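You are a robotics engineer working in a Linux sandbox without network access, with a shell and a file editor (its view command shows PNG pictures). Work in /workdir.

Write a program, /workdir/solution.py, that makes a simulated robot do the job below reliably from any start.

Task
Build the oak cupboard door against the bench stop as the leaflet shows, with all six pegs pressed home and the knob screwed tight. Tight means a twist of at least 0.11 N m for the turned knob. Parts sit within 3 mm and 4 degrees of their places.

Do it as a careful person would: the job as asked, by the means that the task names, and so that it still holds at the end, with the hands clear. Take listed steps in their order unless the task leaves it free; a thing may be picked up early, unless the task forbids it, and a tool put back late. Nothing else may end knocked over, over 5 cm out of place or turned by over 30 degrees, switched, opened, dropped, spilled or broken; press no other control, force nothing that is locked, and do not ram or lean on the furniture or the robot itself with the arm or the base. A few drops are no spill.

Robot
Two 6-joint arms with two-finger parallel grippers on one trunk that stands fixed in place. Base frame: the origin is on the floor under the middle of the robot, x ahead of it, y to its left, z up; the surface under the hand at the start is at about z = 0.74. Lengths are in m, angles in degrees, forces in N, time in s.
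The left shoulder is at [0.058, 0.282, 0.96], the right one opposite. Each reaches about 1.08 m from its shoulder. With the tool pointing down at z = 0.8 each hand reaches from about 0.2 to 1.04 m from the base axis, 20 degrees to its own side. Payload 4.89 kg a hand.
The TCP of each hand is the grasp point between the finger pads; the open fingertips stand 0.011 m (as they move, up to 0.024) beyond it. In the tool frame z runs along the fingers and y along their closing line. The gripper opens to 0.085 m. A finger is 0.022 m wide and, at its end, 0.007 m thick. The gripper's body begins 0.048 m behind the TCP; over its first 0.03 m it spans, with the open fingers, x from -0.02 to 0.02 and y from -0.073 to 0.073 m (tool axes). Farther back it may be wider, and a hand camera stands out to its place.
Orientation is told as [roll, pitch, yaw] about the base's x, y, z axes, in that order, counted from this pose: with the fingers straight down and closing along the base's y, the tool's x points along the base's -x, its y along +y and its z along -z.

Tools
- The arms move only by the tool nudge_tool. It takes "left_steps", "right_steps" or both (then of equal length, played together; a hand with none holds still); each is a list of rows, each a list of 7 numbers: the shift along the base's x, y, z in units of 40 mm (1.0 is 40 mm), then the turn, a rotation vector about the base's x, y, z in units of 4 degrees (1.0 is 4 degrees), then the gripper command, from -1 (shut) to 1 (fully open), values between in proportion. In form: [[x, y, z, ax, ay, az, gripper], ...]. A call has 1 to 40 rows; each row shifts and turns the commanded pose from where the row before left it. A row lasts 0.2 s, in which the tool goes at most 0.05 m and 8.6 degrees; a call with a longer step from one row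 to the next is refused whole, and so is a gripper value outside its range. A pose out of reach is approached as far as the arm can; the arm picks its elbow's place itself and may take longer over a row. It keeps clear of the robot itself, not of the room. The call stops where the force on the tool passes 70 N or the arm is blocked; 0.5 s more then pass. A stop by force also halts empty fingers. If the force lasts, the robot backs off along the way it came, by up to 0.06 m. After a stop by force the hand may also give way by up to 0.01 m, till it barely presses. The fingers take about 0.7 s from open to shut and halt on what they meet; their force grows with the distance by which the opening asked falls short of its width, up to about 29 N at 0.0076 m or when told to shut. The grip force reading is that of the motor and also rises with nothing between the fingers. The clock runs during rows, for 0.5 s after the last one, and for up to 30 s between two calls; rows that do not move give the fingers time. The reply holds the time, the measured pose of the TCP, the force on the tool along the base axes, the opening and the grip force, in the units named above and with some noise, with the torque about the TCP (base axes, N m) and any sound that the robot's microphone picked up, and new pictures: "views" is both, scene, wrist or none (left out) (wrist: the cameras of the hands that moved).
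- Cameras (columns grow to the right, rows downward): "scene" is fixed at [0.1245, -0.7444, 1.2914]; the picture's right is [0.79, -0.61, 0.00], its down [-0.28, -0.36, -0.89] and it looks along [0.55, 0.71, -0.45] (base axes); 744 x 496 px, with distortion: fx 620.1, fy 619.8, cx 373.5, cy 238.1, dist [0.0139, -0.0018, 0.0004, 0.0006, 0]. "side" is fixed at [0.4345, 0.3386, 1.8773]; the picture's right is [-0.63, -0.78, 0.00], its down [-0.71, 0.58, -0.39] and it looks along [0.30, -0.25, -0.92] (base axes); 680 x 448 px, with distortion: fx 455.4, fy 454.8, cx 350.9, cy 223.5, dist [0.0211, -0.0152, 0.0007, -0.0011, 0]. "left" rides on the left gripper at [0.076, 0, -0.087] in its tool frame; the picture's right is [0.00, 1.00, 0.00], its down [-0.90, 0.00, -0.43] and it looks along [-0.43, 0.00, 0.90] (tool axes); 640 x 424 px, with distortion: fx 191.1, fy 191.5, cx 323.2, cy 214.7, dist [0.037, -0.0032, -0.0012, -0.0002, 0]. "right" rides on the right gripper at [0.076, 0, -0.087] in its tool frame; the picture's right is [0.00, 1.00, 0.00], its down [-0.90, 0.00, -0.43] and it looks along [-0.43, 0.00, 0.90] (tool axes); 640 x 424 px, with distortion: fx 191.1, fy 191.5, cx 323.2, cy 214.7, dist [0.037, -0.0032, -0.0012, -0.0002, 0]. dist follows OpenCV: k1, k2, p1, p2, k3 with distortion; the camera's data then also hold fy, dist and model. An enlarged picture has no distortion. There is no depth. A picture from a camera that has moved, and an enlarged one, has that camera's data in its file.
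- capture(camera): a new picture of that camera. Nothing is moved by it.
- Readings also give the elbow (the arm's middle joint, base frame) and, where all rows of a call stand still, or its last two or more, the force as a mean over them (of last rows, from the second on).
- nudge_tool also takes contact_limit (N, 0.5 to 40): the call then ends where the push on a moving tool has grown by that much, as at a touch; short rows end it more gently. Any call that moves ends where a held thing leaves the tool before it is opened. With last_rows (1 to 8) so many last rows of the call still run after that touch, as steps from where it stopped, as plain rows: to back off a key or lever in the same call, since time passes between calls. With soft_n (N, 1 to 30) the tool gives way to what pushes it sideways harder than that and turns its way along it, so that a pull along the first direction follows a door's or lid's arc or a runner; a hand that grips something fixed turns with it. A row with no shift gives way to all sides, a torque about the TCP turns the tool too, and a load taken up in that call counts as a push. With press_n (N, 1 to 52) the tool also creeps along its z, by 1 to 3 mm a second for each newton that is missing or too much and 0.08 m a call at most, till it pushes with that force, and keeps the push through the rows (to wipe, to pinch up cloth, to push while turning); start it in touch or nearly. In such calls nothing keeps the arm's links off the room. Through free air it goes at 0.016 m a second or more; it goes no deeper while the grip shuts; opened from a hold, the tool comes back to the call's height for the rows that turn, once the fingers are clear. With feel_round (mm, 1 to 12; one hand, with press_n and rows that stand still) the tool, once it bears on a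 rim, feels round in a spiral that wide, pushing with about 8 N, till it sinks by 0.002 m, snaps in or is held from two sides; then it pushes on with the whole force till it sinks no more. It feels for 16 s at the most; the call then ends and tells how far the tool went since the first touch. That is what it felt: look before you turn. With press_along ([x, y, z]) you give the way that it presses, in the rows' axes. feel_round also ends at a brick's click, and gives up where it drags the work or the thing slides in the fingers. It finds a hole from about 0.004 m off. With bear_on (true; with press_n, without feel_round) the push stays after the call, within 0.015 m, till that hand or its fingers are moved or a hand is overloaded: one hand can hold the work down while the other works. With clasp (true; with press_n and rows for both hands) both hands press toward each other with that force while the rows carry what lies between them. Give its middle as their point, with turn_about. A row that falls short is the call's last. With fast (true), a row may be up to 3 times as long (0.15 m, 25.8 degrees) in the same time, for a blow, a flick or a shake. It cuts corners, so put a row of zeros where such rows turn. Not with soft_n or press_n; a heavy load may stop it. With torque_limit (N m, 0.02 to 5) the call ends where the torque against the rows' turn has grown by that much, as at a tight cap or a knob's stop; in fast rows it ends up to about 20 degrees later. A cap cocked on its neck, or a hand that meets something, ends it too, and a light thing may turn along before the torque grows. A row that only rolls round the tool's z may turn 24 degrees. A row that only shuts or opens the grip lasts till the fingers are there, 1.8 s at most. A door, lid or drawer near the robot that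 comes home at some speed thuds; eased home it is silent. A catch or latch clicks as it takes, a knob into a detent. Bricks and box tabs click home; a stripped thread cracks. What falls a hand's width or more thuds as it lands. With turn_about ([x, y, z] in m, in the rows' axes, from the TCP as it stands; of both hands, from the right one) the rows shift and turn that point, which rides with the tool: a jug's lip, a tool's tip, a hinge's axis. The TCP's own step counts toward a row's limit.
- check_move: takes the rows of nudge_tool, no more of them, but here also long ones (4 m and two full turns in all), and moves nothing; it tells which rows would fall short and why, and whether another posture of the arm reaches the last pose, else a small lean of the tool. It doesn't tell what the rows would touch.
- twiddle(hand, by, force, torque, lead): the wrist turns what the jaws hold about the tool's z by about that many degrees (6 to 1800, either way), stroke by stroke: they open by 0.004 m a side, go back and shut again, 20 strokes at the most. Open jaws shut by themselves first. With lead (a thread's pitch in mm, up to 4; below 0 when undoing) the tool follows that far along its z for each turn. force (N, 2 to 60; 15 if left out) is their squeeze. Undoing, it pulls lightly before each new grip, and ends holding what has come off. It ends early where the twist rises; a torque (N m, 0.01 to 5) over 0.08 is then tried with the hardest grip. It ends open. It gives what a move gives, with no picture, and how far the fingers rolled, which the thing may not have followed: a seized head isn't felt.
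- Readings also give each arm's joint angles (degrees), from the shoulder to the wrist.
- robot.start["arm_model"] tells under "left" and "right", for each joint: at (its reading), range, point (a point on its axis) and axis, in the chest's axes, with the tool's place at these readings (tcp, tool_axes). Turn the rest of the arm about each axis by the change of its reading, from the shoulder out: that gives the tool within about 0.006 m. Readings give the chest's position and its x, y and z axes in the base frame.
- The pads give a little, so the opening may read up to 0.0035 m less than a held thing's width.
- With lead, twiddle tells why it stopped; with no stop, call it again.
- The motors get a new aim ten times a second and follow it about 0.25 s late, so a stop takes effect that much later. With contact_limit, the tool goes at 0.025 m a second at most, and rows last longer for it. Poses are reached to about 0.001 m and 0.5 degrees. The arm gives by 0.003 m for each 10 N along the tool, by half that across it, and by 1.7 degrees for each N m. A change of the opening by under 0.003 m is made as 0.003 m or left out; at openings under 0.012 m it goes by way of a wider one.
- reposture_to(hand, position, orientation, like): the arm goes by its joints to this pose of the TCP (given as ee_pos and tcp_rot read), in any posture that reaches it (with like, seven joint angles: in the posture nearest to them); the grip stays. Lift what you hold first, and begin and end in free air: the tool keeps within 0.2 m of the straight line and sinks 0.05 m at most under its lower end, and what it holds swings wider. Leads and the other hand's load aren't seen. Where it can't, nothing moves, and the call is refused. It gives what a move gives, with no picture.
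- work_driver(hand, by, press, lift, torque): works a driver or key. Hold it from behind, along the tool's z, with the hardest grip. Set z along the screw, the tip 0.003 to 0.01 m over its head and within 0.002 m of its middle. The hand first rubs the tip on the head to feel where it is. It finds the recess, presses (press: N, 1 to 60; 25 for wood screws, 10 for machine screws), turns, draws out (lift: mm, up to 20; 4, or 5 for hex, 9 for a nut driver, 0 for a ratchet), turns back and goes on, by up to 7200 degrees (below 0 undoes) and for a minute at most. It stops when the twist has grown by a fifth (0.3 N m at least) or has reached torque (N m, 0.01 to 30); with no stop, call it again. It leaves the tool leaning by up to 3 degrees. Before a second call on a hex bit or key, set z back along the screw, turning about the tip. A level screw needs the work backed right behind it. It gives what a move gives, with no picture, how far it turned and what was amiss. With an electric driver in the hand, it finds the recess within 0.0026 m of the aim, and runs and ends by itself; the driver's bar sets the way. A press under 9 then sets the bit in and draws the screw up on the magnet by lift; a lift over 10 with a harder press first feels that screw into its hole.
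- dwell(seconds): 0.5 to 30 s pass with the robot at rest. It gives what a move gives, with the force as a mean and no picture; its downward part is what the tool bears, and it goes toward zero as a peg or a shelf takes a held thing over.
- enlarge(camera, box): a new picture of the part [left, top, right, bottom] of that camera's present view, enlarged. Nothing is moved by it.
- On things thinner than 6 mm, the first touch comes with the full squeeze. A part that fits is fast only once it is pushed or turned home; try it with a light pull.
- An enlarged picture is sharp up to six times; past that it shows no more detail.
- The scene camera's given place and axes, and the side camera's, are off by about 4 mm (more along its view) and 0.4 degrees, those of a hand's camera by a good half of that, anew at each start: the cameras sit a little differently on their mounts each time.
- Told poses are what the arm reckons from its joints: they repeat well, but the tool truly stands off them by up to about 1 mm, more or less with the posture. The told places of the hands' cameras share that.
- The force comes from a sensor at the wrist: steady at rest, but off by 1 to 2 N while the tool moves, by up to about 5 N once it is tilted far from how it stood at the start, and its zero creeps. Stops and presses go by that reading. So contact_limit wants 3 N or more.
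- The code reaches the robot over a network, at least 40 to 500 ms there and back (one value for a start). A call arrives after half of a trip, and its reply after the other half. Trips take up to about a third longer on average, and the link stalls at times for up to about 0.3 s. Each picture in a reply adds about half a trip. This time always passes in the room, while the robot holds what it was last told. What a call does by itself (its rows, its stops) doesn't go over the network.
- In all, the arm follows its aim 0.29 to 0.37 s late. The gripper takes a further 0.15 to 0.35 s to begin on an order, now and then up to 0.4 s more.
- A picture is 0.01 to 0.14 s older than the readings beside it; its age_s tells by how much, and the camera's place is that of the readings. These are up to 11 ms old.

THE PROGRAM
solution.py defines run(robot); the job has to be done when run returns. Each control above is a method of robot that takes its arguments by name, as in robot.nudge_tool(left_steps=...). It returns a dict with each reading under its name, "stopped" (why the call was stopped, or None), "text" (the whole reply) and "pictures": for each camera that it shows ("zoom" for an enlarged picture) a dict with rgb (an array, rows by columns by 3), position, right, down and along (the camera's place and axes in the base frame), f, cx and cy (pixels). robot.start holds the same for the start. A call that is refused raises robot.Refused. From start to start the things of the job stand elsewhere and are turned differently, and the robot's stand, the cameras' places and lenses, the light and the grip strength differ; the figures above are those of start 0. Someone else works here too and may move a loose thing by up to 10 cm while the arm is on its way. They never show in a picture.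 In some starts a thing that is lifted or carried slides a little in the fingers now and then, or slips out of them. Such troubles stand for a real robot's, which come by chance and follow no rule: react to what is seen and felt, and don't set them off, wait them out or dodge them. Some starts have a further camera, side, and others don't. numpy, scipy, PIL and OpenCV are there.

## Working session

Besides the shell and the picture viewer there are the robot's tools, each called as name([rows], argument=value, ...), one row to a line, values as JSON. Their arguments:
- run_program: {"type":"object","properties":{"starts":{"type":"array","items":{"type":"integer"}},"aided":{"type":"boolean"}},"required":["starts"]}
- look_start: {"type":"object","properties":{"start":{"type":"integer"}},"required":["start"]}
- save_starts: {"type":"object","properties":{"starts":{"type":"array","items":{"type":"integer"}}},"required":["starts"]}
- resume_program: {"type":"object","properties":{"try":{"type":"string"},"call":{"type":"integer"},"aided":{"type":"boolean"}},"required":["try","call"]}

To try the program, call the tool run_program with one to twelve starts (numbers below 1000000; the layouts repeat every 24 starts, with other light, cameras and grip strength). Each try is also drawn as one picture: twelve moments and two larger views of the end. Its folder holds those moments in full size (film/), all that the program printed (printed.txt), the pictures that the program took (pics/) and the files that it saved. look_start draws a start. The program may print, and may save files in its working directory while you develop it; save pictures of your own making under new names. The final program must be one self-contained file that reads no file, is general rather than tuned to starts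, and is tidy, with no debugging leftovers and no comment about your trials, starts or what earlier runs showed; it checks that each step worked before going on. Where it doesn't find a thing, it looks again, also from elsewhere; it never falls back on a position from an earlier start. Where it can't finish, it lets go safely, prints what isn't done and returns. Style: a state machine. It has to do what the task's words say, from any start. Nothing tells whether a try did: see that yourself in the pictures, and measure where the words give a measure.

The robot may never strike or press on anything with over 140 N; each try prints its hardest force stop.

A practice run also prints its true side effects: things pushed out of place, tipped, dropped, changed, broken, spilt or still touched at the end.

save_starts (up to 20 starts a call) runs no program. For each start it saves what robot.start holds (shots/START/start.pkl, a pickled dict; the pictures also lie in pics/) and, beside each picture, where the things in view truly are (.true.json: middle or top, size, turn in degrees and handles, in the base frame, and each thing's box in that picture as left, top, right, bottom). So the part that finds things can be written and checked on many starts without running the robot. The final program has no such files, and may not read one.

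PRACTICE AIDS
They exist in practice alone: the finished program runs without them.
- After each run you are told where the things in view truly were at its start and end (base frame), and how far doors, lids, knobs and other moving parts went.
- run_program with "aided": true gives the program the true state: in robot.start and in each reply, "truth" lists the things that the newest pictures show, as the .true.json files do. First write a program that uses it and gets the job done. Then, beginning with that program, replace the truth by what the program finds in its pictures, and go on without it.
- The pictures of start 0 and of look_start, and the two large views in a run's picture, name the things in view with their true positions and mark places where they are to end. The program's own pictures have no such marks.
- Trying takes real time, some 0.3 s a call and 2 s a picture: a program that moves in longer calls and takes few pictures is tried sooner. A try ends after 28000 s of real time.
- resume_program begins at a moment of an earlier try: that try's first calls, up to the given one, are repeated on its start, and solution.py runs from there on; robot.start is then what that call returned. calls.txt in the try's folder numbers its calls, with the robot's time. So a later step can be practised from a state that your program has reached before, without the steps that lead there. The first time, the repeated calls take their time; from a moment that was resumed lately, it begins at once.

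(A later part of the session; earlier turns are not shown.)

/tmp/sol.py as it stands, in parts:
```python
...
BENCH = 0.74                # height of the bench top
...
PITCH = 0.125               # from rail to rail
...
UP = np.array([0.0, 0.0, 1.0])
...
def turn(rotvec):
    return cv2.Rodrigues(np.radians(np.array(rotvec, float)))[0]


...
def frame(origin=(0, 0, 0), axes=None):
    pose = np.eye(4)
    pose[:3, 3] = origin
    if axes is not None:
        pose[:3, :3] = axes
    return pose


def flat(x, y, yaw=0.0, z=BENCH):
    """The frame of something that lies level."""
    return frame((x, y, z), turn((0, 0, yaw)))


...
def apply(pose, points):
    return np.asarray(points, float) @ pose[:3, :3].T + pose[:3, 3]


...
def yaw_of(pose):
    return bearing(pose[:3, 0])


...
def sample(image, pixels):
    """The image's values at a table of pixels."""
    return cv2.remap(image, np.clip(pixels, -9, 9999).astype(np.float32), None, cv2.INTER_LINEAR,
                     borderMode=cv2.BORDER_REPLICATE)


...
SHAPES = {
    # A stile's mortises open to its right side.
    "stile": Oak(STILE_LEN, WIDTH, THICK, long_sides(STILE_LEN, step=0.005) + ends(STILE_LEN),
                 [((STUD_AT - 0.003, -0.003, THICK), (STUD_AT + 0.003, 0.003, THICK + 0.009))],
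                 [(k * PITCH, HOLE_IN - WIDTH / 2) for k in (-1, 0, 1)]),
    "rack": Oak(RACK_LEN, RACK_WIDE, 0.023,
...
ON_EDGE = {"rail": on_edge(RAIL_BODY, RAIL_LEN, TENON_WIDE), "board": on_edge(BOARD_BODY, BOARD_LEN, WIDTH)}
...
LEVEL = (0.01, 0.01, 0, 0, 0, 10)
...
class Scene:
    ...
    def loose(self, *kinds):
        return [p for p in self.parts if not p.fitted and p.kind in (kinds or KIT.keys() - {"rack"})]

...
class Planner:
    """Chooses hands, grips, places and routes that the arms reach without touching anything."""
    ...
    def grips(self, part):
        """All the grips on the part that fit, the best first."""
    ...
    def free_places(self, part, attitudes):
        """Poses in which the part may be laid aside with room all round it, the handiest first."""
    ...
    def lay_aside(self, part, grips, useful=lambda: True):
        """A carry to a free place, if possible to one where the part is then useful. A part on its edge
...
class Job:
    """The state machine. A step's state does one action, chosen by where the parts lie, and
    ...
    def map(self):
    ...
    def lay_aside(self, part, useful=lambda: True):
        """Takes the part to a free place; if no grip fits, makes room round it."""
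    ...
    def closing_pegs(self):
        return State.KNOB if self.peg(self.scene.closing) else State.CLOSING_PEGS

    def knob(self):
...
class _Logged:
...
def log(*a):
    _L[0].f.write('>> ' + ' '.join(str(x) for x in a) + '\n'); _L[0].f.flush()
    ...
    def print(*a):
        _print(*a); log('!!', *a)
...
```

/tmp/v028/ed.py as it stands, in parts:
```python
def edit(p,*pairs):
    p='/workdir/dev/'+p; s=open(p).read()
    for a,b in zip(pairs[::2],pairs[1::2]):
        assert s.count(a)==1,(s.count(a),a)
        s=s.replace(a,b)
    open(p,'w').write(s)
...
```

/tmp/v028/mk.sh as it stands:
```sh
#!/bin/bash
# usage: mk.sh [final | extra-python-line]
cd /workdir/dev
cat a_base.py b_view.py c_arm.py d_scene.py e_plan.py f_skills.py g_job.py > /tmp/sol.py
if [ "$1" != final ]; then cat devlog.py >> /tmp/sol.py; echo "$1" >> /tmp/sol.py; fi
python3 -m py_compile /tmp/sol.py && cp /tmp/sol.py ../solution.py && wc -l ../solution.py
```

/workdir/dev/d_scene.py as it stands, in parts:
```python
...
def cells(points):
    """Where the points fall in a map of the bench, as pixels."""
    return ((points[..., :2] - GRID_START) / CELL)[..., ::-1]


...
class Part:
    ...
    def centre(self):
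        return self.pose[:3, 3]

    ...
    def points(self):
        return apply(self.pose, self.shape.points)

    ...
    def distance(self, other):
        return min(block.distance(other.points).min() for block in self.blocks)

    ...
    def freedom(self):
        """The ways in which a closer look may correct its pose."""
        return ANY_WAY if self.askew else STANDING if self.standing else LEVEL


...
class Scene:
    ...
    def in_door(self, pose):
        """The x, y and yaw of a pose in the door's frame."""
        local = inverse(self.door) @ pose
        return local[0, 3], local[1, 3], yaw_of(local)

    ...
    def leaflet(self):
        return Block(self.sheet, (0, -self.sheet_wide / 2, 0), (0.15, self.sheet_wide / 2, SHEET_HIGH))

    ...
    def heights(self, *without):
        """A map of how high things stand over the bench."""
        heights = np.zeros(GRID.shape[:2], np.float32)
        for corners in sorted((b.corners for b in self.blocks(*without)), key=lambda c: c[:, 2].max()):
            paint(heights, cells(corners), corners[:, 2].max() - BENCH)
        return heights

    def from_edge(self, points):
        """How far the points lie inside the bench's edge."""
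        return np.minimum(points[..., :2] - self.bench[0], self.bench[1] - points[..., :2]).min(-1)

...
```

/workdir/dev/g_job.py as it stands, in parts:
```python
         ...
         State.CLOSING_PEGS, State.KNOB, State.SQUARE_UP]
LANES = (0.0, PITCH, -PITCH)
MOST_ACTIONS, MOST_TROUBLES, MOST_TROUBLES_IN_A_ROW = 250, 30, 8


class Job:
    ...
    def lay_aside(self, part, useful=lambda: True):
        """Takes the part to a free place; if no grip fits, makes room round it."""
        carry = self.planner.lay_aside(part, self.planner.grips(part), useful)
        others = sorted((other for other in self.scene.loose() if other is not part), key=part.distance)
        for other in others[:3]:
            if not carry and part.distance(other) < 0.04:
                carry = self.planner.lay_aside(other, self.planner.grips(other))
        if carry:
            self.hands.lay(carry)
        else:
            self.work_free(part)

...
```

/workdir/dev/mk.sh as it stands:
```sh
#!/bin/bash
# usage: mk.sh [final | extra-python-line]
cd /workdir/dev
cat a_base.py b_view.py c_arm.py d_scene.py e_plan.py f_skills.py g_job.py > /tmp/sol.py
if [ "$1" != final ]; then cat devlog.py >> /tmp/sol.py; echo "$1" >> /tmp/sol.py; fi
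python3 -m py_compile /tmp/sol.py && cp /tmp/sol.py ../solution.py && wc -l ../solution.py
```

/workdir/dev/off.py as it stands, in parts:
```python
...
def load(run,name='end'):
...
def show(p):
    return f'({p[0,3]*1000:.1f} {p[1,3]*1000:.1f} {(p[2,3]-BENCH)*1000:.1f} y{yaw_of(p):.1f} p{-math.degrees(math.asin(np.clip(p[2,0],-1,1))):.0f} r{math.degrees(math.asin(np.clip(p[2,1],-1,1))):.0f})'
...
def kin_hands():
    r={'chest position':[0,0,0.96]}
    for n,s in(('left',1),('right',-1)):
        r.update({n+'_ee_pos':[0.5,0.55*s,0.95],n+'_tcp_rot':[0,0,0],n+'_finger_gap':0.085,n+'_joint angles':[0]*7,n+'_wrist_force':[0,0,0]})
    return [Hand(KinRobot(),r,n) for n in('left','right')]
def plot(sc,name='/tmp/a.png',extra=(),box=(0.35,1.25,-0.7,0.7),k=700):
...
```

```bash
cd /workdir/dev; cat > /tmp/e.py <<'EOF'
from ed import edit
edit('d_scene.py', '''STANDING if self.standing else LEVEL''', '''STANDING if self.standing or self.upside_down else LEVEL''')
EOF
PYTHONPATH=. python3 /tmp/e.py; cat > t14.py <<'EOF'
# idealised hands: does the job's planning get a fallen peg / knob to its place?
from off import *
from multiprocessing import Pool
class Ideal:
    def __init__(s,sc): s.sc=sc; s.log=[]; s.done=False
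    def lay(s,c): s.log.append('lay'); c.grip.part.pose=c.goal
    def roll(s,p,st): s.log.append('roll'); p.pose=frame(st.shift)@p.pose
    def shove(s,p,st):
        s.log.append('shove'); p.pose=frame(st.shift)@p.pose; settle(s.sc,p)
    def stand_peg(s,c,*a): s.done=True
    def start_knob(s,c,*a): s.done=True
def settle(sc,p):
    h=sample(sc.heights(p),cells(p.points)[None])[0]
    p.pose=frame((BENCH+h-p.points[:,2]).max()*UP)@p.pose
def trial(seed):
    rng=np.random.default_rng(seed); runs=sorted(glob.glob('/workdir/runs/03[56]_*'))
    run=os.path.basename(runs[seed%len(runs)]); sc,H,d=load(run)
    kind=('knob','peg')[seed//24%2]
    part=min([p for p in sc.parts if p.kind==kind],key=lambda p:p.centre[0]); part.fitted=False
    if kind=='peg': sc.parts=[p for p in sc.parts if p.kind!='knob']
    att=rng.choice(['inv','ly','ly','tip'] if kind=='knob' else ['inv','ly','ly','ly'])
    for _ in range(500):
        xy=apply(sc.door,(rng.uniform(-.24,.09),rng.uniform(-.22,.22),0))[:2]
        ax=turn((0,0,rng.uniform(0,360)))@turn((0,{'inv':-90,'ly':0,'tip':21}[att],0))
        part.pose=frame((*xy,BENCH),ax); settle(sc,part)
        under=sample(sc.heights(part),cells(part.points)[None])[0]
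        if np.ptp(under)<0.001 and under.max()<0.024 and sc.leaflet.distance(part.points).min()>0 and sc.from_edge(part.centre)>.02: break
    x,y,_=sc.in_door(part.pose); z=under.max()
    job=Job.__new__(Job); job.scene=sc; job.planner=Planner(sc,kin_hands()); job.hands=Ideal(sc); t=time.time(); why=''
    try:
        for _ in range(6):
            job.knob() if kind=='knob' else job.closing_pegs()
            if job.hands.done: break
    except Trouble as e: why=str(e)
    return kind,str(att),round(x,3),round(y,3),round(float(z),3),job.hands.done,job.hands.log,why,round(time.time()-t),seed
if __name__=='__main__':
    with Pool(2) as P: R=P.map(trial,range(int(sys.argv[1]),int(sys.argv[2])),1)
    for k,v in sorted(collections.Counter((r[0],r[1],r[4]>0,r[5]) for r in R).items()): print(k,v)
    for r in R:
        if not r[5]: print(*r)
EOF
time timeout 570 python3 t14.py 0 144
```

```text
('knob', 'inv', False, True) 8
('knob', 'inv', True, True) 8
('knob', 'ly', False, False) 1
('knob', 'ly', False, True) 22
('knob', 'ly', True, True) 12
('knob', 'tip', False, True) 12
('knob', 'tip', True, True) 9
('peg', 'inv', False, True) 11
('peg', 'inv', True, True) 4
('peg', 'ly', False, False) 1
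('peg', 'ly', False, True) 33
('peg', 'ly', True, True) 23
knob ly 0.082 0.085 0.0 False ['shove', 'shove', 'shove', 'shove', 'shove'] no hand gets at the knob 27 68
peg ly 0.085 0.08 0.0 False ['shove'] no hand gets at the peg 4 76
real	5m8.568s
user	10m9.001s
sys	0m0.967s
```

```bash
cd /workdir/dev; cat > t15.py <<'EOF'
# idealised hands: does a fallen oak part get back flat on the bench?
from off import *
from multiprocessing import Pool
from t14 import Ideal,settle
def rest(sc,p,xy,yaw):
    H=sc.heights(p); best=None
    for pitch,roll in itertools.product(range(-24,25,2),range(-34,35,2)):
        ax=turn((0,0,yaw))@turn((0,pitch,0))@turn((roll,0,0)); com=np.array([0,0,p.shape.height/2])
        pts=(p.shape.points-com)@ax.T+(*xy,0); z=(sample(H,cells(pts)[None])[0]-pts[:,2]).max()
        if best is None or z<best[0]-1e-5: best=z,frame(np.array([*xy,BENCH+z])-ax@com,ax),pitch,roll
    p.pose=best[1]; return best[2:]
class I2(Ideal):
    def lay(s,c):
        p=c.grip.part; s.log.append('lay' if p is s.part else 'lay-'+p.kind); p.pose=c.goal
        if p.shape in ON_EDGE.values(): p.shape=SHAPES[p.kind]; p.pose=flat(*p.centre[:2],yaw_of(p.pose))
    def shove(s,p,st):
        s.log.append('shove'); p.pose=frame(st.shift)@p.pose; rest(s.sc,p,p.centre[:2],yaw_of(p.pose))
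def trial(seed):
    rng=np.random.default_rng(seed); runs=sorted(glob.glob('/workdir/runs/03[56]_*'))
    run=os.path.basename(runs[seed%len(runs)]); dumps=sorted(glob.glob(f'/workdir/runs/{run}/j*.pkl'))
    while True:
        sc,H,d=load(run,os.path.basename(rng.choice(dumps))[:-4]); kind={'RAILS':'rail','BOARDS':'board','CLOSING_STILE':'stile'}.get(d['step'])
        if kind and sc.loose(kind): break
    if rng.random()<.3 and sc.loose('stile'): kind='stile'
    part=sc.loose(kind)[0]; home=part.centre[:2]
    if kind in ON_EDGE and rng.random()<.25: part.shape=ON_EDGE[kind]
    for _ in range(60):
        goal=apply(sc.door,(-.15,rng.uniform(-.125,.125),0))[:2]; xy=home+rng.random()*(goal-home)+rng.normal(0,.03,2)
        ang=rest(sc,part,xy,rng.uniform(0,360))
        if part.askew and sc.leaflet.distance(part.points).min()>0 and sc.from_edge(part.centre)>.02: break
    else: return None
    what=(kind,'edge' if part.shape in ON_EDGE.values() else 'face'); z=part.centre[2]-BENCH
    job=Job.__new__(Job); job.scene=sc; job.planner=Planner(sc,kin_hands()); job.hands=I2(sc); job.hands.part=part; t=time.time(); why=''
    try:
        for _ in range(6):
            job.lay_aside(part)
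            if not part.askew: break
    except Trouble as e: why=str(e)
    return what,not part.askew,ang,round(z,3),np.round(sc.in_door(part.pose),2),job.hands.log,why,round(time.time()-t),seed
if __name__=='__main__':
    with Pool(2) as P: R=[r for r in P.map(trial,range(int(sys.argv[1]),int(sys.argv[2])),1) if r]
    for k,v in sorted(collections.Counter((r[0],r[1],len(r[5])) for r in R).items()): print(k,v)
    for r in R:
        if not r[1]: print(*r)
EOF
time timeout 570 python3 t15.py 0 120
```

```text
(('board', 'edge'), True, 1) 14
(('board', 'edge'), True, 2) 1
(('board', 'face'), True, 1) 30
(('rail', 'edge'), True, 1) 10
(('rail', 'face'), True, 1) 21
(('stile', 'face'), False, 6) 1
(('stile', 'face'), True, 1) 43
('stile', 'face') False (0, -4) 0.001 [-2.300e-01 -6.000e-02 -8.931e+01] ['lay-board', 'lay-board', 'lay-board', 'lay-board', 'lay-board', 'lay-board']  3 43
real	0m35.627s
user	1m9.254s
sys	0m1.002s
```

```bash
cd /workdir/dev; cat > /tmp/t.py <<'EOF'
import sys; sys.path.insert(0,'/workdir/dev')
import t15
from off import *
la=Job.lay_aside; n=[0]
def spy(job,part,*a):
    g=job.planner.grips(part)
    print(show(part.pose),len(g),[(o.kind,round(part.distance(o),3)) for o in sorted(job.scene.parts,key=part.distance)[1:4]], bool(job.planner.lay_aside(part,g)), len(job.planner.free_places(part,[turn((0,0,y)) for y in range(0,360,45)])))
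    if not n[0]: plot(job.scene)
    n[0]+=1; return la(job,part,*a)
Job.lay_aside=spy
print(t15.trial(43))
EOF
python3 /tmp/t.py
```

```text
(580.7 -112.1 1.4 y-89.4 p-0 r-4) 0 [('board', np.float64(0.0)), ('board', np.float64(0.014)), ('rail', np.float64(0.059))] False 1326
(580.7 -112.1 1.4 y-89.4 p-0 r-4) 0 [('board', np.float64(0.014)), ('board', np.float64(0.033)), ('rail', np.float64(0.059))] False 1328
(580.7 -112.1 1.4 y-89.4 p-0 r-4) 0 [('board', np.float64(0.014)), ('board', np.float64(0.033)), ('rail', np.float64(0.059))] False 1328
(580.7 -112.1 1.4 y-89.4 p-0 r-4) 0 [('board', np.float64(0.014)), ('board', np.float64(0.033)), ('rail', np.float64(0.059))] False 1328
(580.7 -112.1 1.4 y-89.4 p-0 r-4) 0 [('board', np.float64(0.014)), ('board', np.float64(0.033)), ('rail', np.float64(0.059))] False 1328
(580.7 -112.1 1.4 y-89.4 p-0 r-4) 0 [('board', np.float64(0.014)), ('board', np.float64(0.033)), ('rail', np.float64(0.059))] False 1328
(('stile', 'face'), False, (0, -4), np.float64(0.001), array([-2.300e-01, -6.000e-02, -8.931e+01]), ['lay-board', 'lay-board', 'lay-board', 'lay-board', 'lay-board', 'lay-board'], '', 4, 43)
```

View /tmp/a.png

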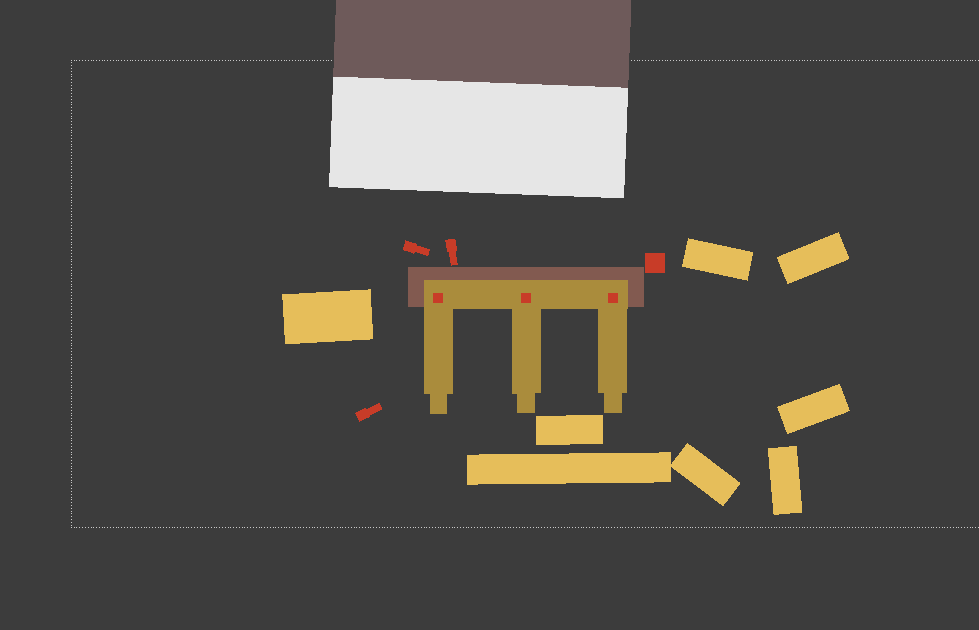

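```bash
cd /workdir/dev; cat > /tmp/e.py <<'EOF'
from ed import edit
edit('g_job.py', '''            if not carry and part.distance(other) < 0.04:
                carry = self.planner.lay_aside(other, self.planner.grips(other))
''', '''            if not carry and part.distance(other) < CROWDED:
                carry = self.planner.lay_aside(other, self.planner.grips(other), lambda: part.distance(other) > CROWDED)
''')
edit('g_job.py', '''LANES = (0.0, PITCH, -PITCH)
''', '''LANES = (0.0, PITCH, -PITCH)
CROWDED = 0.04              # a neighbour this near may be in the way of the fingers
''')
EOF
PYTHONPATH=. python3 /tmp/e.py; python3 /tmp/t.py | cut -c1-250;  time timeout 500 python3 t15.py 120 720
```

```text
(580.7 -112.1 1.4 y-89.4 p-0 r-4) 0 [('board', np.float64(0.0)), ('board', np.float64(0.014)), ('rail', np.float64(0.059))] False 1326
(580.7 -112.1 1.4 y-89.4 p-0 r-4) 0 [('board', np.float64(0.014)), ('rail', np.float64(0.059)), ('rail', np.float64(0.06))] False 1338
(('stile', 'face'), True, (0, -4), np.float64(0.001), array([-2.400e-01, -4.000e-02, -8.931e+01]), ['lay-board', 'shove'], '', 5, 43)
(('board', 'edge'), True, 1) 54
(('board', 'face'), True, 1) 152
(('rail', 'edge'), True, 1) 47
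(('rail', 'face'), True, 1) 135
(('stile', 'face'), True, 1) 212
real	2m35.979s
user	5m4.815s
sys	0m4.243s
```

```bash
cd /workdir/dev; ./mk.sh final; diff v042/solution_final.py ../solution.py; awk 'length>120' ../solution.py | wc -l; md5sum ../solution.py; python3 -m pyflakes ../solution.py 2>&1 | head -5; mkdir -p v046; cp [a-g]_*.py v046/; cp ../solution.py v046/solution_final.py
```

```text
2238 ../solution.py
746a747,751
>     @property
>     def upside_down(self):
>         """Whether it is a peg or the knob with its crown down."""
>         return isinstance(self.shape, Turned) and self.pose[2, 0] > 0.8
> 
766c771
<         return ANY_WAY if self.askew else STANDING if self.standing else LEVEL
---
>         return ANY_WAY if self.askew else STANDING if self.standing or self.upside_down else LEVEL
1106a1112
> MOST_TILT = 58
1147c1153,1158
<     if abs(axis[2]) > 0.8:
---
>     if part.upside_down:
>         under = part.centre + (shape.crown + 0.001) * UP
>         for yaw, tilt in itertools.product(range(0, 360, 20), (45, -45)):
>             yield Aim.touching(under, shape.width, yaw, tilt).pose, shape.width, 0.0
>         return
>     if axis[2] < -0.8:
1153c1164
<     floor = part.centre[2] - min(shape.width / 2 - 0.001, 0.011)
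---
>     floor, lead = part.centre[2] - shape.width / 2 + 0.001, 0.002 if knob else 0.006
1158c1169
<         point = np.r_[(part.centre - back * axis)[:2], floor] - 0.006 * np.sign(tilt) * heading(yaw) * (not back)
---
>         point = np.r_[(part.centre - back * axis)[:2], floor] - lead * np.sign(tilt) * heading(yaw) * (not back)
1218c1229
<         if slack < 0 or abs(aim.tilt) > 58:
---
>         if slack < 0 or abs(aim.tilt) > MOST_TILT:
1300,1302c1311,1327
<         """A carry to a free place, if possible to one where the part is then useful."""
<         tipped, first = part.shape in ON_EDGE.values(), None
<         attitude = turn((0, 90 * (part.kind == "knob" and part.pose[2, 0] < 0.5), 0)) @ turn((40 * tipped, 0, 0))
---
>         """A carry to a free place, if possible to one where the part is then useful. A part on its edge
>         is tipped onto its face, and one on its crown is laid on its side."""
>         if part.upside_down and grips:
>             attitude = Aim(part.centre, 0, -grips[0].aim.tilt).axes @ grips[0].held[:3, :3]
>         elif part.shape in ON_EDGE.values():
>             return self.carry_aside(part, grips, turn((40, 0, 0)))
>         else:
>             attitude = turn((0, 90 * (part.kind == "knob" and part.standing), 0))
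>         return self.carry_aside(part, grips, attitude, useful)
> 
>     def stand_up(self, knob):
>         """A carry that leaves a fallen knob standing on a free place."""
>         return self.carry_aside(knob, self.grips(knob), turn((0, 90, 0)))
> 
>     def carry_aside(self, part, grips, attitude, useful=lambda: True):
>         """A carry that leaves the part on a free place in that attitude, with any yaw."""
>         grips, first = [grip for grip in grips if -attitude[2] @ grip.held[2, :3] > heading(MOST_TILT)[0]], None
1309c1334
<                     if tipped or useful():
---
>                     if useful():
1894a1920
> CROWDED = 0.04              # a neighbour this near may be in the way of the fingers
1996,1997c2022,2023
<             if not carry and part.distance(other) < 0.04:
<                 carry = self.planner.lay_aside(other, self.planner.grips(other))
---
>             if not carry and part.distance(other) < CROWDED:
>                 carry = self.planner.lay_aside(other, self.planner.grips(other), lambda: part.distance(other) > CROWDED)
2002a2029,2036
>     def stand_up(self, knob):
>         """Stands a fallen knob on its foot, or else lays it where that can be done."""
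>         carry = self.planner.stand_up(knob)
>         if carry:
>             self.hands.lay(carry)
>         else:
>             self.lay_aside(knob, lambda: self.planner.stand_up(knob))
> 
2171a2206,2208
>                 return State.KNOB
>             if not knob.standing:
>                 self.stand_up(knob)
0
de4438c4cb754e16703f667300184a33  ../solution.py
python3.13: No module named pyflakes
```

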